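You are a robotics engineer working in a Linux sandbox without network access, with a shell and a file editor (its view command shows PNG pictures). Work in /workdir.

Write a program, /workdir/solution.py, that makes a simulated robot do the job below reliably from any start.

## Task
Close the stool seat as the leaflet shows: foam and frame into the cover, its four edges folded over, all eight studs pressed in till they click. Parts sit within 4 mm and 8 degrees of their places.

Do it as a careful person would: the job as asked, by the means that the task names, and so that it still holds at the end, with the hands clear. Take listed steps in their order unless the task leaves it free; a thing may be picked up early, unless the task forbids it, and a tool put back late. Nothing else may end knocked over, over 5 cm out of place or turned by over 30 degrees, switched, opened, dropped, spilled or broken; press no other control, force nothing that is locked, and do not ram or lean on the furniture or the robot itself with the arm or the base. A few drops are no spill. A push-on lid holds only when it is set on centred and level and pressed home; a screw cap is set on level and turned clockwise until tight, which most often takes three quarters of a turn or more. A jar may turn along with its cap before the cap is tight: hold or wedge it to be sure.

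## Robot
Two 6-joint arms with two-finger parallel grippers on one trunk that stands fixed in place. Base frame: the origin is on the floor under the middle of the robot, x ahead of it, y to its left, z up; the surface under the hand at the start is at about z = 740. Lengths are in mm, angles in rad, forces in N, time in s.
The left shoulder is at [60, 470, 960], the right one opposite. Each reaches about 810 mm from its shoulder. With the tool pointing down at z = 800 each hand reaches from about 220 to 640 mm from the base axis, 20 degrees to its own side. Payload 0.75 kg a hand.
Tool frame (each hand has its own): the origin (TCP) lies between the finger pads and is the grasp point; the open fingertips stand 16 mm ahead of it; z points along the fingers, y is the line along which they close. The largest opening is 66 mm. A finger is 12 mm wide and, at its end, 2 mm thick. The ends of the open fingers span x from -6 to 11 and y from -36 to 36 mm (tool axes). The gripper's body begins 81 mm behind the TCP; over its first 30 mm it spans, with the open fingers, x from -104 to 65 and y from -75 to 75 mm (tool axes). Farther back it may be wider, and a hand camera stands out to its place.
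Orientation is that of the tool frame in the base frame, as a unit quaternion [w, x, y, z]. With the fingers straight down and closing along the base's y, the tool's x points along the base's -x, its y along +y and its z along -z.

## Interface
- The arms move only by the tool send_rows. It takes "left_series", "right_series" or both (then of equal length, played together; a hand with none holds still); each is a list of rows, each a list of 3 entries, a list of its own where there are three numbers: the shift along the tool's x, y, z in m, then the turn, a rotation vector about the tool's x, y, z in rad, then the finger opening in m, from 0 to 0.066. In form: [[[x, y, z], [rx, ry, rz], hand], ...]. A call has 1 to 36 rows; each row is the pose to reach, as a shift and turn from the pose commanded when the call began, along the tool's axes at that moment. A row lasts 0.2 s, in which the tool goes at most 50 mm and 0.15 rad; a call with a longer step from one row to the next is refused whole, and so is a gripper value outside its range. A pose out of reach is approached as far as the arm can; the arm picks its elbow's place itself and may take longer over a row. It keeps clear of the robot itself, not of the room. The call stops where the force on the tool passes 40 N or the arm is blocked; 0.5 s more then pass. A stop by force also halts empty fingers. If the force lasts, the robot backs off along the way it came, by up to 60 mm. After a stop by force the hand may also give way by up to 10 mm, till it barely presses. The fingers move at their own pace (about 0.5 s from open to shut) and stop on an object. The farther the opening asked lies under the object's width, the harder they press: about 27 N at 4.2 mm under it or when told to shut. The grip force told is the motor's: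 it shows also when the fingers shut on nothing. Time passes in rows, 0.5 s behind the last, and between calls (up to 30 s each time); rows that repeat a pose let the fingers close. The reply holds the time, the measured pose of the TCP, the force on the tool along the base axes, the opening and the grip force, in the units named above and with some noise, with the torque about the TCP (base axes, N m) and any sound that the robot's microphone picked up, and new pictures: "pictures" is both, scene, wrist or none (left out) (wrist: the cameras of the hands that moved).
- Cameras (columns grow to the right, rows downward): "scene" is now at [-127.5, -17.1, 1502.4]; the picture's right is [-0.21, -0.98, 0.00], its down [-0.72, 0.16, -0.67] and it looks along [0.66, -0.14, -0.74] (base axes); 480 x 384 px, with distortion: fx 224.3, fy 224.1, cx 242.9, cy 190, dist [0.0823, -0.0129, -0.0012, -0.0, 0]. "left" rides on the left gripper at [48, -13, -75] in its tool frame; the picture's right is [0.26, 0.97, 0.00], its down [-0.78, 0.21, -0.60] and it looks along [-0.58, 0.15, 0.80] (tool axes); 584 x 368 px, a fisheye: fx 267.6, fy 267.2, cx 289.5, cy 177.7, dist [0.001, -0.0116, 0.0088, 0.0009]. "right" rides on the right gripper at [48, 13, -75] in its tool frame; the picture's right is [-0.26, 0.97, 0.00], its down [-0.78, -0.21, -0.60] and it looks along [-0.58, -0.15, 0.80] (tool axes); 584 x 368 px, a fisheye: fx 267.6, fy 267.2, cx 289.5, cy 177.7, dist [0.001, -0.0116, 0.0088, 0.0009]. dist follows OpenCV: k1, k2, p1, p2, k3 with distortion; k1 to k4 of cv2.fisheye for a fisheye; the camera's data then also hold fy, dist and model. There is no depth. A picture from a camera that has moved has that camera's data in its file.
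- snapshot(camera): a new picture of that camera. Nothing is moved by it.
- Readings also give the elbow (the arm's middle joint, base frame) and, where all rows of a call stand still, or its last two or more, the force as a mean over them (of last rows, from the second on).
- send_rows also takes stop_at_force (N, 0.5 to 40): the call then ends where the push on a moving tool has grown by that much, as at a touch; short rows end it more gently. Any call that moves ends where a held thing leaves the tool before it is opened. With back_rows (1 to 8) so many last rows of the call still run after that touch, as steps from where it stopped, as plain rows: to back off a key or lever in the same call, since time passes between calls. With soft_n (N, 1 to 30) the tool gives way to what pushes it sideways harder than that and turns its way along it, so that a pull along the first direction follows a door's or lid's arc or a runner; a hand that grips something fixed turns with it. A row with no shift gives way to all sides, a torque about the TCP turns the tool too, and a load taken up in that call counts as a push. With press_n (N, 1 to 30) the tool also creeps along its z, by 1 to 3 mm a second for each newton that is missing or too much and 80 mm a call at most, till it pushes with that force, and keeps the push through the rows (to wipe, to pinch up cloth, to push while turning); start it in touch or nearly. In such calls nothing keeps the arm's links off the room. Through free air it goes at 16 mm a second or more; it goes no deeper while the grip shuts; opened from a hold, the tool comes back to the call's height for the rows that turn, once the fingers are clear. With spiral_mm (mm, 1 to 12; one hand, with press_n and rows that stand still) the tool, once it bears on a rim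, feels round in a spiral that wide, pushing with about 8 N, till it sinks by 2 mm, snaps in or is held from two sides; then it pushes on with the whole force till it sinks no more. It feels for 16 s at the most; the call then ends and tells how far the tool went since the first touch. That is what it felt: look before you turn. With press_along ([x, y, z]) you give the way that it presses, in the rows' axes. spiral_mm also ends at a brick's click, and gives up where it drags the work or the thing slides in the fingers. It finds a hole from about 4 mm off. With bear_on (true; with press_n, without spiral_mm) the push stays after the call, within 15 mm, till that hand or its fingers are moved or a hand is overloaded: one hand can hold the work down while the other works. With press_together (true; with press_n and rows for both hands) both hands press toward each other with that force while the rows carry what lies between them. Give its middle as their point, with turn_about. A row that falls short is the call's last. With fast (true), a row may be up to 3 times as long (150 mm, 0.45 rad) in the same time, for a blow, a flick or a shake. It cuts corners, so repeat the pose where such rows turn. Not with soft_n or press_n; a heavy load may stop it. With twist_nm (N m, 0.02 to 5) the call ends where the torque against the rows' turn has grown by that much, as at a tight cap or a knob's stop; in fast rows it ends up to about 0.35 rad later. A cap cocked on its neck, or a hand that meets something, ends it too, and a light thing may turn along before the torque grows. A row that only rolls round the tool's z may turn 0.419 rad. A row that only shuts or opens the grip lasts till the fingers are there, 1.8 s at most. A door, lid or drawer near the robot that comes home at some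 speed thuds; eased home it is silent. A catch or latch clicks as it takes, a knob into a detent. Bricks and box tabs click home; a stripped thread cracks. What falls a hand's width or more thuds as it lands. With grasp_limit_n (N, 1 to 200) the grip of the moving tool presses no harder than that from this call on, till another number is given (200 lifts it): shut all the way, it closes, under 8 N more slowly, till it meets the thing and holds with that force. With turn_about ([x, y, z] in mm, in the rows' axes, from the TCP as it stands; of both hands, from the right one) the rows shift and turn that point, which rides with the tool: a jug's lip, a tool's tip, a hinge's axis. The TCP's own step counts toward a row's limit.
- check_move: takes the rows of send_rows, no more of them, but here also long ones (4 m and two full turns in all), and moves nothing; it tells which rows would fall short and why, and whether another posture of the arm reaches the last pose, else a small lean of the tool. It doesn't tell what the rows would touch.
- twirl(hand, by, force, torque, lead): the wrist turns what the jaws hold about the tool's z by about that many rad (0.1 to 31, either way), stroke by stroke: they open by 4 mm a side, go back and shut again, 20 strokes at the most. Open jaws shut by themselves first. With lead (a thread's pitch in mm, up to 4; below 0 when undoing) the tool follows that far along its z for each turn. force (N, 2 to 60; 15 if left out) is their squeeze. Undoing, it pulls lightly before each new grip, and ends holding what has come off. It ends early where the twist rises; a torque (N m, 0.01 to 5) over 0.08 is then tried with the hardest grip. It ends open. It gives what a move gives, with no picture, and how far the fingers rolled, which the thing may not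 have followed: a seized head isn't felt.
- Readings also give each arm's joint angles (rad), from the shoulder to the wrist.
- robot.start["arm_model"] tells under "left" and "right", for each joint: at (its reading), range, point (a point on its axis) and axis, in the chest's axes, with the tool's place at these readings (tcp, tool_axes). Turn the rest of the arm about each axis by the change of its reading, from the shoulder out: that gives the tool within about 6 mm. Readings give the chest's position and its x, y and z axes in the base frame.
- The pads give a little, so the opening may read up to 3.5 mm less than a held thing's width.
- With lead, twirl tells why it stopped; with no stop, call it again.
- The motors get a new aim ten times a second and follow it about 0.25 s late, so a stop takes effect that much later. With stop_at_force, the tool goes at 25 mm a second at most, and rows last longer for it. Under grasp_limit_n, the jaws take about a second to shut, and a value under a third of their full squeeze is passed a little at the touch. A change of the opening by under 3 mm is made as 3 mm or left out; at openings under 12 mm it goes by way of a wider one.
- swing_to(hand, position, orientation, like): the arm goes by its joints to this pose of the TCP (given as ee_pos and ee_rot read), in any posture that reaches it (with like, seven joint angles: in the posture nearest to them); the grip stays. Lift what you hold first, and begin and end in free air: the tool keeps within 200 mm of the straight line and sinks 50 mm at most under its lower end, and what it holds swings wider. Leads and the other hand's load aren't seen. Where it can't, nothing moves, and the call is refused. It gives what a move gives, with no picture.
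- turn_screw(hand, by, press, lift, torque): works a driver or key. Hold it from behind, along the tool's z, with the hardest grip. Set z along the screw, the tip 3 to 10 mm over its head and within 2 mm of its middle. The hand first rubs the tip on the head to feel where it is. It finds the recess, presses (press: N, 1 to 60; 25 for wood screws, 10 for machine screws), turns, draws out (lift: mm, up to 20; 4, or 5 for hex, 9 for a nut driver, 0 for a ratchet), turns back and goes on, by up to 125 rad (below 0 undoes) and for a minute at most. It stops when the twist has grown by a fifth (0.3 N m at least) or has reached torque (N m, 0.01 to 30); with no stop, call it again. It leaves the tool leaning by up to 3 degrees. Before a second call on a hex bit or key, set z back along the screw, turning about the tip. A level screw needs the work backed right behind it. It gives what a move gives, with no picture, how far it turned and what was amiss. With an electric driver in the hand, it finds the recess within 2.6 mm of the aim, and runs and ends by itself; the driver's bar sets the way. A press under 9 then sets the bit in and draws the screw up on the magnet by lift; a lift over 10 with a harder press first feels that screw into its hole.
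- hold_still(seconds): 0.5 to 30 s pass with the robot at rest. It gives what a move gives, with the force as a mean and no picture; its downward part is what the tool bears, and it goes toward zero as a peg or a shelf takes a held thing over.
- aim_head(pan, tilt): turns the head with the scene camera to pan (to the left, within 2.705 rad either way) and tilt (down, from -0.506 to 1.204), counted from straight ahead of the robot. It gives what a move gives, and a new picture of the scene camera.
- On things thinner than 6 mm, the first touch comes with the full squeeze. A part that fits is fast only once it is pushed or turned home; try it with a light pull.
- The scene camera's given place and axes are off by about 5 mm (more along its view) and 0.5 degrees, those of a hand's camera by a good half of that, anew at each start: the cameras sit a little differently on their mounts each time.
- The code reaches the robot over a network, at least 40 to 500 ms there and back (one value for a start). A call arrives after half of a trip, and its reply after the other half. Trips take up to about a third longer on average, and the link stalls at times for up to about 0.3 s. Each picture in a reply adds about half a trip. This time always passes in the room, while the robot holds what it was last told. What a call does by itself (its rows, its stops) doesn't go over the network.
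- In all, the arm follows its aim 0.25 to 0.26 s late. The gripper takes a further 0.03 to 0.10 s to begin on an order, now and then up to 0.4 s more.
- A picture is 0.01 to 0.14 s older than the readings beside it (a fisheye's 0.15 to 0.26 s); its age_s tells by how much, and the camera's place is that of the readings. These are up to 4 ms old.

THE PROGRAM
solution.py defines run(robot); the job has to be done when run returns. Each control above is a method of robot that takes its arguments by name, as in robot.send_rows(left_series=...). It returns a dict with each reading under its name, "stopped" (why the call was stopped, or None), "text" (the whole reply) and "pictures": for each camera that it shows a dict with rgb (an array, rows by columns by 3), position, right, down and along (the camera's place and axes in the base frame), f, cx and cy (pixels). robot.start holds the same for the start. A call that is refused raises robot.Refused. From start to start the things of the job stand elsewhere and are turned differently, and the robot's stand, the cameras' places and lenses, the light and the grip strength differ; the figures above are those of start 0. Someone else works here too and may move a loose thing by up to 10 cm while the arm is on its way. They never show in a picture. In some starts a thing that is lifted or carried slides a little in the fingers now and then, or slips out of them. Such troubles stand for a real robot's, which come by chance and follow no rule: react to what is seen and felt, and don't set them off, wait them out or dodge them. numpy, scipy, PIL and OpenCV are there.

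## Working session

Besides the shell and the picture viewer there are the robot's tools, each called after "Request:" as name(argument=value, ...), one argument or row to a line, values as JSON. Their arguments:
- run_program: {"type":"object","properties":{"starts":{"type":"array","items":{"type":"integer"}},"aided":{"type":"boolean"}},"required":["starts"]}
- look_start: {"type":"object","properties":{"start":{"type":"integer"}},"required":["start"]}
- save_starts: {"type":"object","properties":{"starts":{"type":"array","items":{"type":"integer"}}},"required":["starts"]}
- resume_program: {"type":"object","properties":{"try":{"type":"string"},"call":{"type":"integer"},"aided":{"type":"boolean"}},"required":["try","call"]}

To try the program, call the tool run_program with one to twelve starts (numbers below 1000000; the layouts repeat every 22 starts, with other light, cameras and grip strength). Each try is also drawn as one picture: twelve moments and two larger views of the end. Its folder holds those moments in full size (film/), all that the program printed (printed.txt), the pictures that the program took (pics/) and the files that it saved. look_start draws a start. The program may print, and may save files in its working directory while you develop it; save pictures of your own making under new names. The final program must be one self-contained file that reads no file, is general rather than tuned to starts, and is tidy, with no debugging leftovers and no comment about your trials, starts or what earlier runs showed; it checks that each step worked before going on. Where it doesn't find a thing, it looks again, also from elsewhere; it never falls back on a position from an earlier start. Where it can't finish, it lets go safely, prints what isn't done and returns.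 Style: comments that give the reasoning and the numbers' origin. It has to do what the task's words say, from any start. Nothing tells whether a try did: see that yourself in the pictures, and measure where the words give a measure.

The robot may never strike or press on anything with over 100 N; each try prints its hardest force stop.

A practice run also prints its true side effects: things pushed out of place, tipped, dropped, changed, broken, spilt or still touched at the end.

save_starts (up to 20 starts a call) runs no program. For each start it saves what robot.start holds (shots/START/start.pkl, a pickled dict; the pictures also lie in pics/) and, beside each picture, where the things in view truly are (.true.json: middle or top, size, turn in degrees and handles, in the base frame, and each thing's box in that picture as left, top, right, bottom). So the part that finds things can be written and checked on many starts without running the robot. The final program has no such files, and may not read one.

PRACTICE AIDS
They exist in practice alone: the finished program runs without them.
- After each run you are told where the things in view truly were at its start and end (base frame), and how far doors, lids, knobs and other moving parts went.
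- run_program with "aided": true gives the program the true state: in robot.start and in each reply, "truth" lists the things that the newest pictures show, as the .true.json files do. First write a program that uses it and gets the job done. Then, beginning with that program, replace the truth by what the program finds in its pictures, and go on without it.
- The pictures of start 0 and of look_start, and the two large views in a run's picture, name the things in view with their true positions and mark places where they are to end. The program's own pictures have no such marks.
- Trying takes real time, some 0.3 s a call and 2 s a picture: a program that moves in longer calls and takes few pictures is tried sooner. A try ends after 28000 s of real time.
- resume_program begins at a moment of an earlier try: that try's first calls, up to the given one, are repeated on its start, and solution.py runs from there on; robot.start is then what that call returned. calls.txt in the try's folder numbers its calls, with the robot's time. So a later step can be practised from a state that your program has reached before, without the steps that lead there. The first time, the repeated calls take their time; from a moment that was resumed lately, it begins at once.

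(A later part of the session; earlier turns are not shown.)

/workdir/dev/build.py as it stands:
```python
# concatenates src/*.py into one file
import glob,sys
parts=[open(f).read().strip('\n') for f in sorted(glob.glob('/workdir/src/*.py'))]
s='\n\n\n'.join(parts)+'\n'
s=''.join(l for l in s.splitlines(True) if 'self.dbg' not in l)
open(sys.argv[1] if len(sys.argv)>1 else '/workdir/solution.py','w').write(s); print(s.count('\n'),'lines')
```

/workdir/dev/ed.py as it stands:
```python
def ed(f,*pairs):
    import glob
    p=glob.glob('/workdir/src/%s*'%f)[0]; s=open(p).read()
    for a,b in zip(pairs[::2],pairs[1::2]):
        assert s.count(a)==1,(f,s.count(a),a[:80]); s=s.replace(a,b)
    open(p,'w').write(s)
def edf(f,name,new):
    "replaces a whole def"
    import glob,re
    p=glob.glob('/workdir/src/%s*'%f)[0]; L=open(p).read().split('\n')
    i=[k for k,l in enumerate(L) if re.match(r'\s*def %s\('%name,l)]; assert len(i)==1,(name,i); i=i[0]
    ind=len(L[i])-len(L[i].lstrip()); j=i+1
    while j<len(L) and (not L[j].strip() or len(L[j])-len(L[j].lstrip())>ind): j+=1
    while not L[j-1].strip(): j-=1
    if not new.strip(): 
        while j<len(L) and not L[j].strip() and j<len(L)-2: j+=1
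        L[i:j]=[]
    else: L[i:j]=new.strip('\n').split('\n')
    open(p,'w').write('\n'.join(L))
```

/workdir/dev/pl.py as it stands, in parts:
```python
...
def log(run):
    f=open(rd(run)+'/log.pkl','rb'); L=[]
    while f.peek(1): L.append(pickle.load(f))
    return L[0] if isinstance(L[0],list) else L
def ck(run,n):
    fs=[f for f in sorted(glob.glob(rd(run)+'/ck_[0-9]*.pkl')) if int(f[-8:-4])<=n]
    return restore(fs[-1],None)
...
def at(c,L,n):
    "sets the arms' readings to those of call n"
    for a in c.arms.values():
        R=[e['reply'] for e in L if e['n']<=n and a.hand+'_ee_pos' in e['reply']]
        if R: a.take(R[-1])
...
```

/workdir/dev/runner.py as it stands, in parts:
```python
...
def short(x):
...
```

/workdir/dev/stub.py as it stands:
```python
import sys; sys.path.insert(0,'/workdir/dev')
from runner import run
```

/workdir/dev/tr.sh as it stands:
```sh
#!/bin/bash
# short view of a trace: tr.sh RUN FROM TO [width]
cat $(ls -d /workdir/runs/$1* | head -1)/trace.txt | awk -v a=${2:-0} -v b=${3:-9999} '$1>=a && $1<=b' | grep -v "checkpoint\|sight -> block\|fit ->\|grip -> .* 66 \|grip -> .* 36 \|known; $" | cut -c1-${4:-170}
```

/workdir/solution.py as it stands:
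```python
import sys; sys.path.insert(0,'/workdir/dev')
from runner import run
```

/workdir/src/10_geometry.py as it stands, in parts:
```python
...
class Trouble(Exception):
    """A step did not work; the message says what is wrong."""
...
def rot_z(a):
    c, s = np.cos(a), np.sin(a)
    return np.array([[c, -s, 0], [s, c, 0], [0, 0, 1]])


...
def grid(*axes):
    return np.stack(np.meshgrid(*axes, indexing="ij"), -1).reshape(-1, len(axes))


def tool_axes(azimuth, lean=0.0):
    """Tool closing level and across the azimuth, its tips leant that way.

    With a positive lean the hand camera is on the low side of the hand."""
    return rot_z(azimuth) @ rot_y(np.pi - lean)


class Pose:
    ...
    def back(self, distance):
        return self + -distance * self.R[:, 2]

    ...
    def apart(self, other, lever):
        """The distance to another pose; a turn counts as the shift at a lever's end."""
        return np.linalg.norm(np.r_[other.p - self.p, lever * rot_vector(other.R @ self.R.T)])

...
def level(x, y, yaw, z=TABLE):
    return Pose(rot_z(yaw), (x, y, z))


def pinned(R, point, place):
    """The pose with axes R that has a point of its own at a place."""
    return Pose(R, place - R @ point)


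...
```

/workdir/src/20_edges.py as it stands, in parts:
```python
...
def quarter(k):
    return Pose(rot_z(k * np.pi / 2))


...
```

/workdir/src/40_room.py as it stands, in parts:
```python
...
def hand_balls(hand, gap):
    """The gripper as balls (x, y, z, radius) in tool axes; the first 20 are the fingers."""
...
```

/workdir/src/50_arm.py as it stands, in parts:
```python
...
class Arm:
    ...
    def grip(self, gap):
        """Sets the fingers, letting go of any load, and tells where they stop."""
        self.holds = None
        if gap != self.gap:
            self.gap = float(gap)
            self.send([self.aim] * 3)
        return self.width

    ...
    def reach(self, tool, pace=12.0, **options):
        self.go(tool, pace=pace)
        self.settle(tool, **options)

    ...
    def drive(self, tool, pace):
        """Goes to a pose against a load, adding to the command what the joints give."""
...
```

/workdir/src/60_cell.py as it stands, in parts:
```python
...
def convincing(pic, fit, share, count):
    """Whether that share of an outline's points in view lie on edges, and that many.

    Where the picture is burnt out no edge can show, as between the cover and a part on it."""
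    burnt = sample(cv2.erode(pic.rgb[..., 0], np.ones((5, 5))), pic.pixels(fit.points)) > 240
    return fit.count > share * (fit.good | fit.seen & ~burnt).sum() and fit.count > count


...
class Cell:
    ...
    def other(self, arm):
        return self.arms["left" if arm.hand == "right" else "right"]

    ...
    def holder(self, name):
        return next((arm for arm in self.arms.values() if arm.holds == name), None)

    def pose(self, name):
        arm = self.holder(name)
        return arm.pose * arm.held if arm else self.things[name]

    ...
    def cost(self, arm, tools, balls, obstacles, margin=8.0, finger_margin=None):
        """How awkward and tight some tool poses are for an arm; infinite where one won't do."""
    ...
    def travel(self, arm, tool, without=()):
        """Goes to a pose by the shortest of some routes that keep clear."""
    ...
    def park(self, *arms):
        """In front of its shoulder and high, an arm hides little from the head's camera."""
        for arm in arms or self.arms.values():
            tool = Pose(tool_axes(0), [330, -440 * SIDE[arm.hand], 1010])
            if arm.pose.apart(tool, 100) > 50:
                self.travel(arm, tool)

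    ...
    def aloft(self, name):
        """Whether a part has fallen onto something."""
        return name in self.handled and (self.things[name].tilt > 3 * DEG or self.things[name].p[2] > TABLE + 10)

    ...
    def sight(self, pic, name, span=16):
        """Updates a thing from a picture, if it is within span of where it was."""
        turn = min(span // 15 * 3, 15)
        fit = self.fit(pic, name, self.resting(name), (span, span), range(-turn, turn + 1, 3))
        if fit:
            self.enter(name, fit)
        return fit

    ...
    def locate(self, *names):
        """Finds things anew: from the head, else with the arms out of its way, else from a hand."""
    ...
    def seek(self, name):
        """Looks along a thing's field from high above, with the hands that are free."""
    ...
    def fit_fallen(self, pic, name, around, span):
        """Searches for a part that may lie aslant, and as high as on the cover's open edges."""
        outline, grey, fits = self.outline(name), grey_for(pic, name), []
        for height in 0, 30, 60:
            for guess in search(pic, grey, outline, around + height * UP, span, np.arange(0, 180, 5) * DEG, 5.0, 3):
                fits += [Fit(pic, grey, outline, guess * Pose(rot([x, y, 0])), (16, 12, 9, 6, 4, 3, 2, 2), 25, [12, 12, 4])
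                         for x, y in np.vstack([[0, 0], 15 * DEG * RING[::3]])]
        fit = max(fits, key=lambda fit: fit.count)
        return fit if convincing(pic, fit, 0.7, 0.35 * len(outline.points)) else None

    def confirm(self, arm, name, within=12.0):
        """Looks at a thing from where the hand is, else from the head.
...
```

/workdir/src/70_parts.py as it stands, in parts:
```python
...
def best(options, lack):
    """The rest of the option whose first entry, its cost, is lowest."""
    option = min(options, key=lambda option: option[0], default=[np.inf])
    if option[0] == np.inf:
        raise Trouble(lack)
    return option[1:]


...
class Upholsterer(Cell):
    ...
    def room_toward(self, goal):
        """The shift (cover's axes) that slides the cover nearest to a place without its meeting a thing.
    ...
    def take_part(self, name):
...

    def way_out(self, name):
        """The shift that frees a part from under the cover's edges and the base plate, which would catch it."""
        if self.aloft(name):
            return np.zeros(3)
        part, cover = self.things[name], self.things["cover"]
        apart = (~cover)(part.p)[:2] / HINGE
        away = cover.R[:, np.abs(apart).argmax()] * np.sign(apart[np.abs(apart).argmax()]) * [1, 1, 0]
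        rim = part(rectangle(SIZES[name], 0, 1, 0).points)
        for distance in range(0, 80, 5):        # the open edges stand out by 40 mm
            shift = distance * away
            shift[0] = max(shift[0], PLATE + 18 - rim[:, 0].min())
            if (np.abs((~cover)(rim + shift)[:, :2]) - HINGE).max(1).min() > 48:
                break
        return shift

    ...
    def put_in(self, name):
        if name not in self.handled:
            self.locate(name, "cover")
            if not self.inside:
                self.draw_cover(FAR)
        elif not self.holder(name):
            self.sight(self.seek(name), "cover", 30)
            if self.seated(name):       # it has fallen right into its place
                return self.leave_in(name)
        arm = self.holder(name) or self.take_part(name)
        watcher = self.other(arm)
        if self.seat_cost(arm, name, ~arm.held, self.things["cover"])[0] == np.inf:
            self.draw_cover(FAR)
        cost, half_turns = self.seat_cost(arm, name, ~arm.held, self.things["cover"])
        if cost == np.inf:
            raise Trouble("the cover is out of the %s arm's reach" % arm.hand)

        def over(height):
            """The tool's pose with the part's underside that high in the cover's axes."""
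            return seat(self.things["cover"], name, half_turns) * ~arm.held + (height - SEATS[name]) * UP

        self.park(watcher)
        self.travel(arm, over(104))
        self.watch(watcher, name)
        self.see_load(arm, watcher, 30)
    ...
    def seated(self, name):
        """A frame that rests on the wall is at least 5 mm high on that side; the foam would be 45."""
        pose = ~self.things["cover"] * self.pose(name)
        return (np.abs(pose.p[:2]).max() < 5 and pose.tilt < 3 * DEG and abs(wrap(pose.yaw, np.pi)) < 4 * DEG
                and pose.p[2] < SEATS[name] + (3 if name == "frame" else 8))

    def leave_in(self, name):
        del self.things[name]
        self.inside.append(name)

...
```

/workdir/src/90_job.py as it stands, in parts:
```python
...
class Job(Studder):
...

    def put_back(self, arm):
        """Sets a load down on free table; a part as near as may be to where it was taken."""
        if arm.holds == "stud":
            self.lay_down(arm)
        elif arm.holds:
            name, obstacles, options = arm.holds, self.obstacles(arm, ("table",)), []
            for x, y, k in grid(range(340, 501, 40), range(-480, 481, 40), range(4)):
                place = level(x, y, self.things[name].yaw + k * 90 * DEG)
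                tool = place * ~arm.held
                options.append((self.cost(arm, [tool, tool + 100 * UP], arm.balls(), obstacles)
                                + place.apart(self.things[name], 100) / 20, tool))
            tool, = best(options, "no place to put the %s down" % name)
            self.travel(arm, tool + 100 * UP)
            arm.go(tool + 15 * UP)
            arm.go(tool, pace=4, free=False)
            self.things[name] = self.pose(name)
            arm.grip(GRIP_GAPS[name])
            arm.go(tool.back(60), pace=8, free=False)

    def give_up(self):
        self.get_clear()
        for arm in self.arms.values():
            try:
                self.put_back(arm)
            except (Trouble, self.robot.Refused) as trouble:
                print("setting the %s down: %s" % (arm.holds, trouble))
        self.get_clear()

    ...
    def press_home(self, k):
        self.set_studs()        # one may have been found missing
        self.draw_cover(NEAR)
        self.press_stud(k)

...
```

```bash
cd /workdir; python3 - <<'E'
import sys; sys.path.insert(0,'dev')
from ed import *
ed('60','convincing(pic, fit, 0.7, 0.35','convincing(pic, fit, 0.78, 0.35')
edf('70','draw_cover','''
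    def plan_draw(self, k, way):
        """The arm, its pose against the cover's side k, and how far along the way it can lead that."""
        height, *sides = HANDLES[len(self.inside)]
        (inner, gap), side, options = sides[k % 2], self.things["cover"] * quarter(k), []
        for arm in (a for a in self.arms.values() if not a.holds):
            obstacles, balls = self.obstacles(arm, (self.other(arm),)), hand_balls(arm.hand, gap)[20:]
            for lean, roll, part in itertools.product(range(-10, 36, 5), (0, np.pi), np.arange(way, 8, -15)):
                # A finger reaches 5 beyond its tip's middle, and widens at 20 degrees.
                out = inner - 5 - 13 * np.tan(max(20 - lean, 0) * DEG)
                hook = pinned(tool_axes(0, lean * DEG) @ rot_z(roll), TIP, [out, 0, height])
                tools = [side * (hook + shift) for shift in ([-12, 0, 60], [-12, 0, 0], [part, 0, 0])]
                options.append((self.cost(arm, tools, balls, obstacles) + abs(lean - 20) / 30 + (way - part) / 5,
                                arm, hook, gap, part))
        return best(options, "no arm can slide the cover")

    def draw_cover(self, goal):
        """Slides the cover towards a place, by two fingertips against one of its inner sides after another."""
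        for _ in range(5):
            x, y, _ = self.room_toward(goal)
            if abs(x) < 15 and abs(y) < 9:
                return
            k = 1 + 2 * (y < 0) if abs(x) < 15 or y * self.things["cover"].R[0, 1] < -20 else 2 * (x < 0)
            try:
                arm, hook, gap, way = self.plan_draw(k, abs((x, y)[k % 2]))
            except Trouble:
                return      # the next step will tell whether it is near enough
            self.park(self.other(arm))
            arm.grip(gap)
            self.travel(arm, self.things["cover"] * quarter(k) * (hook + [-12, 0, 60]))
            self.confirm(arm, "cover")
            side = self.things["cover"] * quarter(k)
            arm.reach(side * (hook + [-12, 0, 25]), 8)
            arm.go(side * (hook + [-12, 0, 0]), pace=5)
            # Fingertips 66 mm apart can also turn it square, by some 0.15 degrees a millimetre.
            turn = np.clip(90 * DEG - self.things["cover"].yaw, -way * gap / 26000, way * gap / 26000)
            side *= level(way, 0, turn, 0)
            arm.drive(side * hook, 5)
            self.things["cover"] = side * quarter(-k)
            arm.go(side * (hook + [-10, 0, 2]), side * (hook + [-10, 0, 60]), pace=8, free=False)
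            self.park(arm)
            self.locate("cover")
''')
ed('70','''        if name not in self.handled:
            self.locate(name, "cover")
            if not self.inside:
                self.draw_cover(FAR)
        elif not self.holder(name):
            self.sight(self.seek(name), "cover", 30)
            if self.seated(name):       # it has fallen right into its place
                return self.leave_in(name)
        arm = self.holder(name) or self.take_part(name)
''','''        if name not in self.handled:
            self.locate(name, "cover")
        elif not self.holder(name):
            self.sight(self.seek(name), "cover", 30)
            if self.seated(name):       # it has fallen right into its place
                return self.leave_in(name)
        if not (self.holder(name) or self.aloft(name) or self.inside):
            self.draw_cover(FAR)
        arm = self.holder(name) or self.take_part(name)
''',
'''        if cost == np.inf:
            raise Trouble("the cover is out of the %s arm's reach" % arm.hand)
''','''        if cost == np.inf:      # with both hands free, it can be slid from anywhere
            self.set_aside(arm)
            self.draw_cover(FAR)
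            raise Trouble("the cover is out of the %s arm's reach" % arm.hand)
''',
'''    def way_out(self, name):''','''    def set_aside(self, arm):
        """Sets a part down on free table, near where it was taken but out of the cover's way."""
        name, obstacles, options = arm.holds, self.obstacles(arm, ("table",)), []
        for x, y, k in grid(range(340, 501, 40), range(-480, 481, 40), range(4)):
            place = level(x, y, self.things[name].yaw + k * 90 * DEG)
            tool = place * ~arm.held
            options.append((self.cost(arm, [tool, tool + 100 * UP], arm.balls(), obstacles)
                            + place.apart(self.things[name], 100) / 20 + max(360 - abs(y), 0) / 10, tool))
        tool, = best(options, "no place to put the %s down" % name)
        self.travel(arm, tool + 100 * UP)
        arm.go(tool + 15 * UP)
        arm.go(tool, pace=4, free=False)
        self.things[name] = self.pose(name)
        arm.grip(GRIP_GAPS[name])
        arm.go(tool.back(60), pace=8, free=False)

    def way_out(self, name):''',
'(3 if name == "frame" else 8)','(4 if name == "frame" else 8)',
'"""A frame that rests on the wall is at least 5 mm high on that side; the foam would be 45."""','"""A frame that rests on the wall is 5 mm too high; the foam would be 45."""')
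edf('90','put_back','')
ed('90','''            try:
                self.put_back(arm)
''','''            try:
                if arm.holds:
                    (self.lay_down if arm.holds == "stud" else self.set_aside)(arm)
''')
E
sed -n 20,50p src/90_job.py; cat dev/lib.py | head -30; cat > dev/t14.py <<'E'
from pl import *
c=ck('064_start44',129); L=log('064_start44'); at(c,L,129)
t=time.time(); print(short(c.plan_draw(0,88.9)),c.plan_draw(0,88.9)[2:],time.time()-t)
E
cd dev; python3 t14.py
```

```text
                    step(arm)
                except (Trouble, self.robot.Refused) as trouble:
                    print("getting clear: %s" % trouble)

    def draw_back(self, arm):
        if not arm.holds and arm.gap == 0 and arm.width > 8:
            arm.grip(min(arm.width + 16, 66))
        if arm.pose.p[2] < TABLE + 130:
            arm.go(arm.pose + 60 * UP, pace=8, free=False)
        arm.resync()

    def give_up(self):
        self.get_clear()
        for arm in self.arms.values():
            try:
                if arm.holds:
                    (self.lay_down if arm.holds == "stud" else self.set_aside)(arm)
            except (Trouble, self.robot.Refused) as trouble:
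                print("setting the %s down: %s" % (arm.holds, trouble))
        self.get_clear()

    def recover(self):
        self.get_clear()
        try:
            self.locate(*(name for name in PARTS if name in self.things and name not in self.handled))
        except Trouble as trouble:
            print("looking round: %s" % trouble)

    def set_studs(self):
        while len(self.filled) < len(HOLES):
            self.attempt("setting a stud", self.set_stud, tries=12)
# dev helper: loads the program's parts into one namespace
import glob,pickle,json,sys
for _f in sorted(glob.glob('/workdir/src/*.py')): exec(compile(open(_f).read(),_f,'exec'))
np.set_printoptions(precision=2,suppress=True,linewidth=170)
def save(n,im): cv2.imwrite(n,np.ascontiguousarray(np.clip(im,0,255).astype(np.uint8)[...,::-1]))
def zoom(im,k): return cv2.resize(np.clip(im,0,255).astype(np.uint8),None,fx=k,fy=k,interpolation=cv2.INTER_CUBIC)
def tile(ims,cols):
    h=max(i.shape[0] for i in ims);w=max(i.shape[1] for i in ims)
    W=np.zeros((h*((len(ims)+cols-1)//cols),w*min(cols,len(ims)),3),np.uint8)
    for k,i in enumerate(ims): W[h*(k//cols):h*(k//cols)+i.shape[0],w*(k%cols):w*(k%cols)+i.shape[1]]=np.clip(i,0,255)
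    return W
def dots(im,uv,k,col,r=1):
    for u in np.reshape(uv,(-1,2)):
        if np.abs(u).max()<5000: cv2.circle(im,tuple(int(round(v)) for v in ((u+.5)*k-.5)*16),r*16,col,-1,cv2.LINE_AA,4)
def scatter(x,y,col=None,size=(520,400),title=''):
    x,y=np.asarray(x,float),np.asarray(y,float); im=np.full((size[1],size[0],3),255,np.uint8)
    lo=np.array([x.min(),y.min()]); hi=np.array([x.max(),y.max()])+1e-9
    P=lambda a,b:(int(45+(a-lo[0])/(hi[0]-lo[0])*(size[0]-60)),int(size[1]-25-(b-lo[1])/(hi[1]-lo[1])*(size[1]-45)))
    for t in np.linspace(0,1,5):
        a,b=lo+t*(hi-lo); cv2.line(im,P(a,lo[1]),P(a,hi[1]),(220,)*3); cv2.line(im,P(lo[0],b),P(hi[0],b),(220,)*3)
        cv2.putText(im,'%.3g'%a,(P(a,0)[0]-15,size[1]-8),0,.4,(0,0,0)); cv2.putText(im,'%.3g'%b,(0,P(0,b)[1]),0,.4,(0,0,0))
    col=np.zeros(len(x)) if col is None else np.asarray(col,float); col=(col-col.min())/(np.ptp(col)+1e-9)
    for a,b,k in zip(x,y,col): cv2.circle(im,P(a,b),2,(int(255*k),0,int(255*(1-k))),-1)
    cv2.putText(im,title,(60,14),0,.5,(0,0,0)); return im
. (66, np.float64(73.9)) 0.05091571807861328
```

```bash
cd /workdir; cat runs/064_start53/printed.txt | head -40; dev/tr.sh 064_start53 | grep -v "see_held\|see_eyelet\|plan_setting\|push ->\|grip ->" | awk '/set_stud/{f=1} f' | cut -c1-165 | head -150
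```

```text
{('frame', 1): 20, ('stud', 2): 27, ('stud', 3): 25, ('stud', 6): 41}
putting the frame in: the frame is not where it was
dropped frame 136
putting the frame in: the frame has slipped out of the fingers
setting a stud: a stud is not where it was
dropped stud 305
setting a stud: the stud has slipped out of the fingers
dropped stud 323
setting a stud: the stud has slipped out of the fingers
setting a stud: a stud is harder to get at than it seemed
dropped stud 419
setting a stud: the stud has slipped out of the fingers
setting a stud: a stud is not where it was
setting a stud: a stud is not where it was
setting a stud: the fingers missed a stud's head
setting a stud: a stud is harder to get at than it seemed
setting a stud: a stud is not where it was
setting a stud: an eyelet does not show
setting a stud: an eyelet does not show
setting a stud: a stud is not where it was
setting a stud: a stud is not where it was
setting a stud: a stud is not where it was
snaps 8 clicked {0, 1, 2, 3, 4, 5, 6, 7}
calls 998 pics 207 real 1865 s cpu 97
 253 set_stud
 253   take_stud
 257       note_studs -> 8 known; ?(569 326 779 t0 p0)
 257     TROUBLE in see_stud a stud is not where it was
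 257 recover
 262   locate -> cover(370.3 -4.6 740.3 y89.0 t0.0)T(367 -1 764 y-90 t0)
 262 set_stud
 262   take_stud
 265       note_studs -> 8 known; (643 -48 762 t1 p11) (584 -113 761 t0 p5)
 265     see_stud -> stud(583.7 -113.2 761.1 y-96.4 t0.2) sure=True pin=5T(579 -111 754 t0)
 267       note_studs -> 8 known; (644 -48 763 t1 p14) (583 -114 762 t1 p10)
 267     see_stud -> stud(583.4 -113.8 762.5 y-96.4 t0.6) sure=True pin=10T(579 -111 754 t0)
 291   lower -> True 1.3@3.6/0.0 0.7@3.9/0.0 0.9@1.8/0.0 0.9@1.3/0.0 0.7@0.1/0.0 1.0@-1.7/0.0 0.3@-3.8/0.0 0.6@-4.4/1.1 1.2@-8.8/-0.3 0.2@-9.9/-0.7 0.5@-10.4/0.5 0.6
 294   see_seated -> (309.7 -119.8 813.5 y89.0 t0.4)T(307 -117 807 t0)
 294 set_stud
 294   take_stud
 296       note_studs -> 7 known; (586 -288 760 t0 p10) ?(635 -332 779 t0 p0)
 296     see_stud -> stud(586.2 -287.7 759.9 y-131.7 t0.5) sure=True pin=10T(584 -280 754 t0)
 298       note_studs -> 7 known; (662 -356 761 t0 p12) (585 -287 762 t0 p10)
 298     see_stud -> stud(585.0 -286.7 762.1 y-131.7 t0.4) sure=True pin=10T(584 -280 754 t0)
 305   !! DROPPED stud [ 575.83 -280.37  847.83] width 0.00 set_stud
 305 TROUBLE in set_stud the stud has slipped out of the fingers
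 305 recover
 309   locate -> cover(370.4 -4.4 740.3 y89.0 t0.0)T(367 -1 764 y-90 t0)
 309 set_stud
 309   take_stud
 312       note_studs -> 6 known; (608 9 763 t1 p9) (644 -50 764 t1 p14)
 312     see_stud -> stud(643.6 -49.9 763.7 y-158.9 t0.6) sure=True pin=14T(637 -47 754 t0)
 314       note_studs -> 6 known; (607 7 764 t1 p14) (642 -51 765 t0 p14)
 314     see_stud -> stud(641.9 -51.4 765.2 y-158.9 t0.3) sure=True pin=14T(637 -47 754 t0)
 323   !! DROPPED stud [631.32 -65.44 848.  ] width 0.00 set_stud
 323 TROUBLE in set_stud the stud has slipped out of the fingers
 323 recover
 327   locate -> cover(370.4 -4.4 740.3 y89.0 t0.0)T(367 -1 764 y-90 t0)
 327 set_stud
 327   take_stud
 329       note_studs -> 5 known; (607 3 759 t0 p7)
 329     see_stud -> stud(606.6 3.0 759.1 y134.9 t0.2) sure=True pin=7T(601 9 754 t0)
 329   TROUBLE in take_stud a stud is harder to get at than it seemed
 329 recover
 334   locate -> cover(370.4 -4.4 740.3 y89.0 t0.0)T(367 -1 764 y-90 t0)
 334 set_stud
 334   take_stud
 337       note_studs -> 5 known; (660 -353 762 t1 p12)
 337     see_stud -> stud(659.9 -352.9 761.5 y140.3 t1.4) sure=True pin=12T(658 -346 754 t0)
 339       note_studs -> 5 known; (660 -353 762 t1 p12)
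 339     see_stud -> stud(660.0 -353.0 762.5 y140.3 t1.0) sure=True pin=12T(658 -346 754 t0)
 366   lower -> True 0.6@5.4/0.0 0.3@3.5/0.0 1.1@3.5/0.0 0.8@1.2/0.0 0.6@-1.0/0.0 0.9@-3.0/0.0 1.0@-3.5/0.0 1.0@-5.0/0.5 1.1@-7.4/0.6 1.4@-10.5/-0.4 0.9@-11.2/-0.1 0
 369   see_seated -> (266.7 -71.8 813.4 y89.0 t0.3)T(263 -70 807 t0)
 369 set_stud
 369   take_stud
 372       note_studs -> 5 known; (660 379 760 t3 p3) (576 320 766 t4 p6) ?(609 338 755 t0 p0)
 372     see_stud -> stud(660.2 378.8 760.4 y144.1 t2.6) sure=True pin=3T(654 384 754 t0)
 374       note_studs -> 5 known; (576 322 769 t4 p8) (732 303 760 t2 p9) (661 378 760 t1 p5) ?(609 338 755 t0 p0)
 374     see_stud -> stud(661.0 378.3 760.0 y144.1 t1.5) sure=True pin=5T(654 384 754 t0)
 403   lower -> True 1.5@5.2/0.0 1.3@4.5/0.0 1.0@2.4/0.0 0.9@0.2/0.0 0.7@0.1/0.0 0.3@-1.5/0.0 0.1@-3.3/0.0 0.4@-6.1/-0.6 0.3@-6.8/0.1 1.1@-10.0/-0.4 0.3@-11.7/-0.6 0
 406   see_seated -> (313.6 114.2 813.6 y89.0 t0.3)T(309 117 807 t0)
 406 set_stud
 406   take_stud
 408       note_studs -> 4 known; (734 308 758 t1 p9)
 408     see_stud -> stud(733.6 308.4 758.0 y140.7 t1.2) sure=True pin=9T(725 311 754 t0)
 410       note_studs -> 4 known; (733 308 760 t4 p9)
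 410     see_stud -> stud(733.2 307.8 759.7 y140.7 t4.2) sure=True pin=9T(725 311 754 t0)
 419   !! DROPPED stud [268.09  61.79 860.82] width 0.00 set_stud
 419 TROUBLE in set_stud the stud has slipped out of the fingers
 419 recover
 423   locate -> cover(370.3 -4.5 740.2 y88.9 t0.0)T(367 -1 764 y-91 t0)
 423 set_stud
 423   take_stud
 423     study stud(609.0 338.0 755.0 y0.0 t0.0) sure=False pin=0
 426         note_studs -> 4 known; ?(611 338 755 t0 p0) ?(591 338 755 t0 p0)
 426       TROUBLE in see_stud a stud is not where it was
 426 recover
 431   locate -> cover(370.3 -4.5 740.2 y88.9 t0.0)T(367 -1 764 y-91 t0)
 431 set_stud
 431   take_stud
 431     study stud(591.0 338.0 755.0 y0.0 t0.0) sure=False pin=0
 433         note_studs -> 3 known; (577 324 769 t5 p8)
 433       TROUBLE in see_stud a stud is not where it was
 433 recover
 438   locate -> cover(370.3 -4.5 740.2 y88.9 t0.0)T(367 -1 764 y-91 t0)
 438 set_stud
 438   take_stud
 438     study stud(576.9 324.0 768.8 y90.1 t4.7) sure=True pin=8
 440         note_studs -> 2 known; (577 324 769 t2 p8)
 440       see_stud -> stud(577.1 323.9 769.1 y90.0 t2.2) sure=True pin=8T(572 327 762 t3)
 443       note_studs -> 2 known; (577 325 768 t4 p8)
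 443     see_stud -> stud(577.5 325.2 767.6 y90.1 t4.3) sure=True pin=8T(572 327 762 t3)
 445       note_studs -> 2 known; (578 326 768 t5 p8)
 445     see_stud -> stud(577.8 326.1 767.7 y90.0 t4.6) sure=True pin=8T(572 327 762 t3)
 455   TROUBLE in take_stud the fingers missed a stud's head
 455 recover
 460   locate -> cover(370.3 -4.5 740.2 y88.9 t0.0)T(367 -1 764 y-91 t0)
 460 set_stud
 460   take_stud
 460     study stud(606.6 3.0 759.1 y134.9 t0.2) sure=True pin=7
 463         note_studs -> 2 known; (607 6 758 t1 p7)
 463       see_stud -> stud(607.5 6.1 758.4 y134.9 t1.3) sure=True pin=7T(601 9 754 t0)
 465         note_studs -> 2 known; (604 -2 758 t2 p10)
 465       see_stud -> stud(603.7 -2.3 758.1 y134.9 t2.1) sure=True pin=10T(601 9 754 t0)
 465     make_room stud(603.7 -2.3 758.1 y134.9 t2.1) sure=True pin=10
 465       draw_cover [339.   0. 740.]
 469         sight -> cover n203/360 s0.91 (370.2 -4.0 741.3 y88.8 t0.2)T(367 -1 764 y-91 t0)
 478         locate -> cover(340.3 -3.9 740.2 y89.0 t0.0)T(337 -1 764 y-90 t0)
 481       note_studs -> 2 known; (611 8 761 t1 p10)
 481     see_stud -> stud(611.3 8.2 761.1 y134.9 t1.0) sure=True pin=10T(601 9 754 t0)
 481   TROUBLE in take_stud a stud is harder to get at than it seemed
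 481 recover
 486   locate -> cover(340.3 -4.0 740.3 y89.1 t0.0)T(337 -1 764 y-90 t0)
 486 set_stud
 486   take_stud
 486     study stud(611.3 8.2 761.1 y134.9 t1.0) sure=True pin=10
 488         note_studs -> 2 known; (607 4 759 t2 p10)
 488       see_stud -> stud(606.5 3.6 758.8 y134.9 t2.4) sure=True pin=10T(601 9 754 t0)
 491       note_studs -> 2 known; (606 5 760 t1 p10)
 491     see_stud -> stud(605.9 4.8 759.5 y134.9 t0.9) sure=True pin=10T(601 9 754 t0)
 494       note_studs -> 2 known; (606 5 760 t0 p10)
 494     see_stud -> stud(606.4 4.5 760.0 y134.9 t0.5) sure=True pin=10T(601 9 754 t0)
 524   lower -> True 2.4@4.3/0.0 1.2@3.4/0.0 0.9@2.7/0.0 0.8@2.1/0.0 0.1@-1.4/0.0 0.3@-2.2/0.0 0.7@-2.7/0.0 1.1@-4.2/1.3 0.1@-8.2/0.3 0.1@-9.0/0.7 0.4@-11.6/0.7 0.2@
 527   see_seated -> (398.4 111.7 813.9 y89.1 t0.9)T(395 116 807 t0)
 527 set_stud
 527   take_stud
 527     study stud(577.8 326.1 767.7 y90.0 t4.6) sure=True pin=8
 530         note_studs -> 1 known; (536 321 745 t92 p9)
 530       TROUBLE in see_stud a stud is not where it was
 530 recover
 535   locate -> cover(340.3 -3.9 740.3 y89.0 t0.0)T(337 -1 764 y-90 t0)
 535 set_stud
 535   take_stud
 538       note_studs -> 1 known; (536 323 748 t176 p0)
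 538     see_stud -> stud(536.4 323.4 748.4 y-114.8 t176.5) sure=True pin=0T(532 327 754 t180)
 540       note_studs -> 1 known; (536 325 747 t179 p13)
 540     see_stud -> stud(536.4 324.5 747.4 y86.0 t178.8) sure=True pin=13T(532 327 754 t180)
 542       note_studs -> 1 known; (536 323 748 t179 p16)
 542     see_stud -> stud(536.3 323.2 747.8 y86.0 t178.9) sure=True pin=16T(532 327 754 t180)
 551   lay_down left
 559   study stud(360.9 339.8 753.3 y-122.4 t95.5) sure=False pin=0
 562       note_studs -> 1 known; (368 340 746 t90 p13)
 562     see_stud -> stud(367.9 339.8 745.9 y-115.7 t89.9) sure=True pin=13T(362 348 750 t90)
 562 set_stud
 562   take_stud
 565       note_studs -> 1 known; (364 339 746 t90 p16)
 565     see_stud -> stud(363.8 339.1 746.0 y59.3 t90.1) sure=True pin=16T(362 348 750 t90)
 567       note_studs -> 1 known; (364 339 748 t90 p16)
 567     see_stud -> stud(363.6 338.9 748.1 y-117.8 t89.5) sure=True pin=16T(362 348 750 t90)
 577     smooth right 1
 585         sight -> cover n228/328 s0.94 (340.9 -2.7 741.4 y88.9 t0.2)T(337 -1 764 y-90 t0)
 585       inspect -> {0, 1, 2, 3} seat(0.5 1.0 44.0 y0.0 t0.0)T(336 0 794 y90 t0)T(339 -3 764 y-90 t0)[('right', -0.0), ('front', -0.0), ('left ', -0.0), ('back ', 
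 585 recover
 589   locate -> cover(340.1 -3.7 740.3 y89.1 t0.0)T(337 -1 764 y-90 t0)
```

```bash
cd /workdir; sed -i 's/^SEED=0/SEED=1/' dev/exp_drop.py; cp dev/exp_drop.py dev/exp.py; cp dev/stub.py solution.py; python3 dev/build.py /tmp/s.py; python3 -m pyflakes /tmp/s.py 2>&1 | head
```

```text
2380 lines
python3.13: No module named pyflakes
```

Request:
run_program(
  starts=[54,55,56,57,58,59,60,61,62,63,66,67],
  aided=true,
)

```text
start 54: the program ran to its end; ended at 1450 s after 671 calls; force stops 0; side effects: none; picture: runs/065_start54/film.png
truly, at the start (base frame, mm): sewn seat cover middle [376.0, -21.0, 764.0], turned -87.0 degrees; cored foam cushion middle [338.0, 346.0, 760.0], turned -5.0 degrees; webbed stool frame middle [338.0, -387.0, 750.0], turned -4.0 degrees; seat stud middle [651.0, 337.0, 754.0], turned -11.0 degrees; seat stud middle [609.0, 374.0, 754.0], turned 74.0 degrees; seat stud middle [493.0, 167.0, 754.0], turned 109.0 degrees; seat stud middle [637.0, 295.0, 754.0], turned 166.0 degrees; seat stud middle [658.0, -322.0, 754.0], turned -25.0 degrees; seat stud middle [579.0, -133.0, 754.0], turned 109.0 degrees; seat stud middle [611.0, -210.0, 754.0], turned 163.0 degrees; right cover edge middle [385.0, -182.0, 790.0], turned to 132.0 degrees (shut 0.0, open 140.0); front cover edge middle [231.0, -30.0, 790.0], turned to 132.0 degrees (shut 0.0, open 140.0); left cover edge middle [367.0, 139.0, 790.0], turned to 132.0 degrees (shut 0.0, open 140.0); back cover edge middle [521.0, -13.0, 790.0], turned to 132.0 degrees (shut 0.0, open 140.0); stud block middle [546.0, -360.0, 752.0], turned -90.0 degrees
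truly, at the end (base frame, mm): sewn seat cover middle [369.0, -2.0, 764.0], turned -90.0 degrees; cored foam cushion middle [370.0, -2.0, 764.0], turned -90.0 degrees; webbed stool frame middle [368.0, -3.0, 794.0], turned 90.0 degrees; seat stud middle [471.0, 67.0, 806.0], turned -44.0 degrees; seat stud middle [267.0, 68.0, 806.0], turned 120.0 degrees; seat stud middle [311.0, 115.0, 806.0], turned -166.0 degrees; seat stud middle [427.0, 114.0, 806.0], turned 143.0 degrees; seat stud middle [310.0, -119.0, 806.0], turned 22.0 degrees; seat stud middle [470.0, -73.0, 806.0], turned 90.0 degrees; seat stud middle [266.0, -72.0, 806.0], turned 148.0 degrees; seat stud middle [426.0, -120.0, 806.0], turned -103.0 degrees; stud block middle [546.0, -360.0, 752.0], turned -90.0 degrees; stud block middle [546.0, 300.0, 752.0], turned -90.0 degrees; right cover edge middle [369.0, -130.0, 803.0], turned to -0.0 degrees (shut 0.0, open 140.0); left cover edge middle [370.0, 125.0, 803.0], turned to -0.0 degrees (shut 0.0, open 140.0); notched rail middle [418.0, 785.0, 764.0], turned -90.0 degrees
truly, parts that move: right cover edge turns from 0 (shut) to 140 (open) degrees: 132 at the start, -0 to 132.7 on the way, -0 at the end; front cover edge turns from 0 (shut) to 140 (open) degrees: 132 at the start, -0 to 132.4 on the way, -0 at the end; left cover edge turns from 0 (shut) to 140 (open) degrees: 132 at the start, -0 to 132.6 on the way, -0 at the end; back cover edge turns from 0 (shut) to 140 (open) degrees: 132 at the start, -0 to 132.5 on the way, -0 at the end
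{('frame', 1): 16, ('stud', 4): 51, ('stud', 8): 55, ('stud', 6): 35}
dropped frame 123
putting the frame in: the frame has slipped out of the fingers
dropped stud 351
setting a stud: the stud has slipped out of the fingers
dropped stud 403
setting a stud: the stud has slipped out of the fingers
dropped stud 462
setting a stud: the stud has slipped out of the fingers
setting a stud: no loose stud is to be seen
snaps 8 clicked {0, 1, 2, 3, 4, 5, 6, 7}
calls 671 pics 132 real 1368 s cpu 53

start 55: the program ran to its end; ended at 1590 s after 786 calls; force stops 0; side effects: none; picture: runs/065_start55/film.png
truly, at the start (base frame, mm): sewn seat cover middle [378.0, -65.0, 764.0], turned -92.0 degrees; cored foam cushion middle [403.0, 260.0, 760.0], turned 8.0 degrees; webbed stool frame middle [403.0, -382.0, 750.0], turned -2.0 degrees; seat stud middle [702.0, 217.0, 754.0], turned -120.0 degrees; seat stud middle [582.0, 390.0, 754.0], turned -31.0 degrees; seat stud middle [642.0, 235.0, 754.0], turned -50.0 degrees; seat stud middle [738.0, 324.0, 754.0], turned -102.0 degrees; seat stud middle [675.0, -368.0, 754.0], turned 46.0 degrees; seat stud middle [695.0, -549.0, 754.0], turned -50.0 degrees; seat stud middle [749.0, -329.0, 754.0], turned -42.0 degrees; seat stud middle [637.0, -559.0, 754.0], turned -135.0 degrees; notched rail middle [468.0, 735.0, 764.0], turned -90.0 degrees; right cover edge middle [372.0, -225.0, 790.0], turned to 132.0 degrees (shut 0.0, open 140.0); long cleat middle [403.0, 822.0, 746.0], turned -90.0 degrees; stud block middle [596.0, -410.0, 752.0], turned -90.0 degrees; back cover edge middle [523.0, -70.0, 790.0], turned to 132.0 degrees (shut 0.0, open 140.0)
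truly, at the end (base frame, mm): sewn seat cover middle [367.0, 3.0, 764.0], turned -89.0 degrees; cored foam cushion middle [369.0, 1.0, 764.0], turned -89.0 degrees; webbed stool frame middle [368.0, 3.0, 794.0], turned 91.0 degrees; seat stud middle [424.0, 121.0, 806.0], turned -82.0 degrees; seat stud middle [469.0, 75.0, 806.0], turned 123.0 degrees; seat stud middle [265.0, 72.0, 806.0], turned -63.0 degrees; seat stud middle [308.0, 120.0, 806.0], turned -96.0 degrees; seat stud middle [267.0, -68.0, 806.0], turned 21.0 degrees; seat stud middle [428.0, -113.0, 806.0], turned -26.0 degrees; seat stud middle [471.0, -65.0, 806.0], turned 7.0 degrees; seat stud middle [312.0, -114.0, 806.0], turned -79.0 degrees; left cover edge middle [365.0, 131.0, 803.0], turned to -0.0 degrees (shut 0.0, open 140.0); stud block middle [596.0, -410.0, 752.0], turned -90.0 degrees; right cover edge middle [369.0, -125.0, 803.0], turned to -0.0 degrees (shut 0.0, open 140.0); notched rail middle [468.0, 735.0, 764.0], turned -90.0 degrees; stud block middle [596.0, 250.0, 752.0], turned -90.0 degrees
truly, parts that move: right cover edge turns from 0 (shut) to 140 (open) degrees: 132 at the start, -0 to 132.6 on the way, -0 at the end; back cover edge turns from 0 (shut) to 140 (open) degrees: 132 at the start, -0 to 132.4 on the way, -0 at the end; front cover edge turns from 0 (shut) to 140 (open) degrees: 132 at the start, -0 to 132.2 on the way, -0 at the end; left cover edge turns from 0 (shut) to 140 (open) degrees: 132 at the start, -0 to 132.5 on the way, -0 at the end
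{('frame', 1): 48, ('stud', 4): 47, ('stud', 5): 33, ('stud', 1): 24}
putting the frame in: the frame is not where it was
dropped frame 141
putting the frame in: the frame has slipped out of the fingers
dropped stud 243
setting a stud: the stud has slipped out of the fingers
dropped stud 342
setting a stud: the stud has slipped out of the fingers
dropped stud 365
setting a stud: the stud has slipped out of the fingers
setting a stud: an eyelet does not show
setting a stud: an eyelet does not show
setting a stud: an eyelet does not show
snaps 8 clicked {0, 1, 2, 3, 4, 5, 6, 7}
calls 786 pics 153 real 1559 s cpu 59

start 56: the program ran to its end; ended at 1564 s after 663 calls; force stops 0; side effects: none; picture: runs/065_start56/film.png
truly, at the start (base frame, mm): sewn seat cover middle [420.0, -39.0, 764.0], turned 101.0 degrees; cored foam cushion middle [379.0, 298.0, 760.0], turned 100.0 degrees; webbed stool frame middle [384.0, -383.0, 750.0], turned 6.0 degrees; seat stud middle [730.0, 227.0, 754.0], turned 10.0 degrees; seat stud middle [678.0, 277.0, 754.0], turned 172.0 degrees; seat stud middle [659.0, -471.0, 754.0], turned 36.0 degrees; seat stud middle [713.0, -421.0, 754.0], turned 82.0 degrees; seat stud middle [774.0, -322.0, 754.0], turned 87.0 degrees; seat stud middle [646.0, -411.0, 754.0], turned -98.0 degrees; notched rail middle [468.0, 735.0, 764.0], turned -90.0 degrees; left cover edge middle [451.0, -196.0, 790.0], turned to 132.1 degrees (shut 0.0, open 140.0); long cleat middle [403.0, 822.0, 746.0], turned -90.0 degrees; back cover edge middle [278.0, -66.0, 790.0], turned to 132.1 degrees (shut 0.0, open 140.0); stud block middle [596.0, -410.0, 752.0], turned -90.0 degrees; front cover edge middle [563.0, -11.0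, 790.0], turned to 132.1 degrees (shut 0.0, open 140.0)
truly, at the end (base frame, mm): sewn seat cover middle [374.0, -11.0, 764.0], turned 92.0 degrees; cored foam cushion middle [375.0, -12.0, 764.0], turned -88.0 degrees; webbed stool frame middle [374.0, -11.0, 794.0], turned -88.0 degrees; seat stud middle [428.0, 108.0, 806.0], turned 24.0 degrees; seat stud middle [269.0, 56.0, 806.0], turned 20.0 degrees; seat stud middle [312.0, 104.0, 806.0], turned 172.0 degrees; seat stud middle [473.0, 63.0, 806.0], turned 138.0 degrees; seat stud middle [274.0, -84.0, 806.0], turned -173.0 degrees; seat stud middle [436.0, -125.0, 806.0], turned 96.0 degrees; seat stud middle [478.0, -77.0, 806.0], turned 161.0 degrees; seat stud middle [320.0, -130.0, 806.0], turned -137.0 degrees; left cover edge middle [379.0, -139.0, 803.0], turned to -0.0 degrees (shut 0.0, open 140.0); stud block middle [596.0, -410.0, 752.0], turned -90.0 degrees; right cover edge middle [369.0, 117.0, 803.0], turned to -0.0 degrees (shut 0.0, open 140.0); notched rail middle [468.0, 735.0, 764.0], turned -90.0 degrees; stud block middle [596.0, 250.0, 752.0], turned -90.0 degrees
truly, parts that move: left cover edge turns from 0 (shut) to 140 (open) degrees: 132.1 at the start, -0 to 132.8 on the way, -0 at the end; back cover edge turns from 0 (shut) to 140 (open) degrees: 132.1 at the start, -0 to 132.5 on the way, -0 at the end; front cover edge turns from 0 (shut) to 140 (open) degrees: 132.1 at the start, -0 to 132.7 on the way, -0 at the end; right cover edge turns from 0 (shut) to 140 (open) degrees: 132.1 at the start, -0 to 132.7 on the way, -0 at the end
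{('foam', 1): 29, ('stud', 4): 40, ('stud', 8): 59, ('stud', 1): 29}
dropped foam 78
putting the foam in: the foam has slipped out of the fingers
dropped stud 238
setting a stud: the stud has slipped out of the fingers
dropped stud 323
setting a stud: the stud has slipped out of the fingers
setting a stud: an eyelet does not show
dropped stud 477
setting a stud: the stud has slipped out of the fingers
setting a stud: a stud is not where it was
snaps 8 clicked {0, 1, 2, 3, 4, 5, 6, 7}
calls 663 pics 129 real 1466 s cpu 51

start 57: the program ran to its end; ended at 1777 s after 875 calls; force stops 0; side effects: none; picture: runs/065_start57/film.png
truly, at the start (base frame, mm): sewn seat cover middle [364.0, 17.0, 764.0], turned -90.0 degrees; cored foam cushion middle [350.0, 349.0, 760.0], turned 5.0 degrees; webbed stool frame middle [365.0, -323.0, 750.0], turned -2.0 degrees; seat stud middle [529.0, 469.0, 754.0], turned 146.0 degrees; seat stud middle [629.0, -308.0, 754.0], turned 122.0 degrees; seat stud middle [670.0, -375.0, 754.0], turned -61.0 degrees; seat stud middle [444.0, -503.0, 754.0], turned -151.0 degrees; seat stud middle [555.0, -214.0, 754.0], turned -75.0 degrees; right cover edge middle [363.0, -144.0, 790.0], turned to 132.0 degrees (shut 0.0, open 140.0); notched rail middle [418.0, 785.0, 764.0], turned -90.0 degrees; front cover edge middle [219.0, 17.0, 790.0], turned to 132.0 degrees (shut 0.0, open 140.0); long cleat middle [353.0, 872.0, 746.0], turned -90.0 degrees; back cover edge middle [510.0, 16.0, 790.0], turned to 132.0 degrees (shut 0.0, open 140.0); left cover edge middle [365.0, 177.0, 790.0], turned to 132.0 degrees (shut 0.0, open 140.0); stud block middle [546.0, -360.0, 752.0], turned -90.0 degrees
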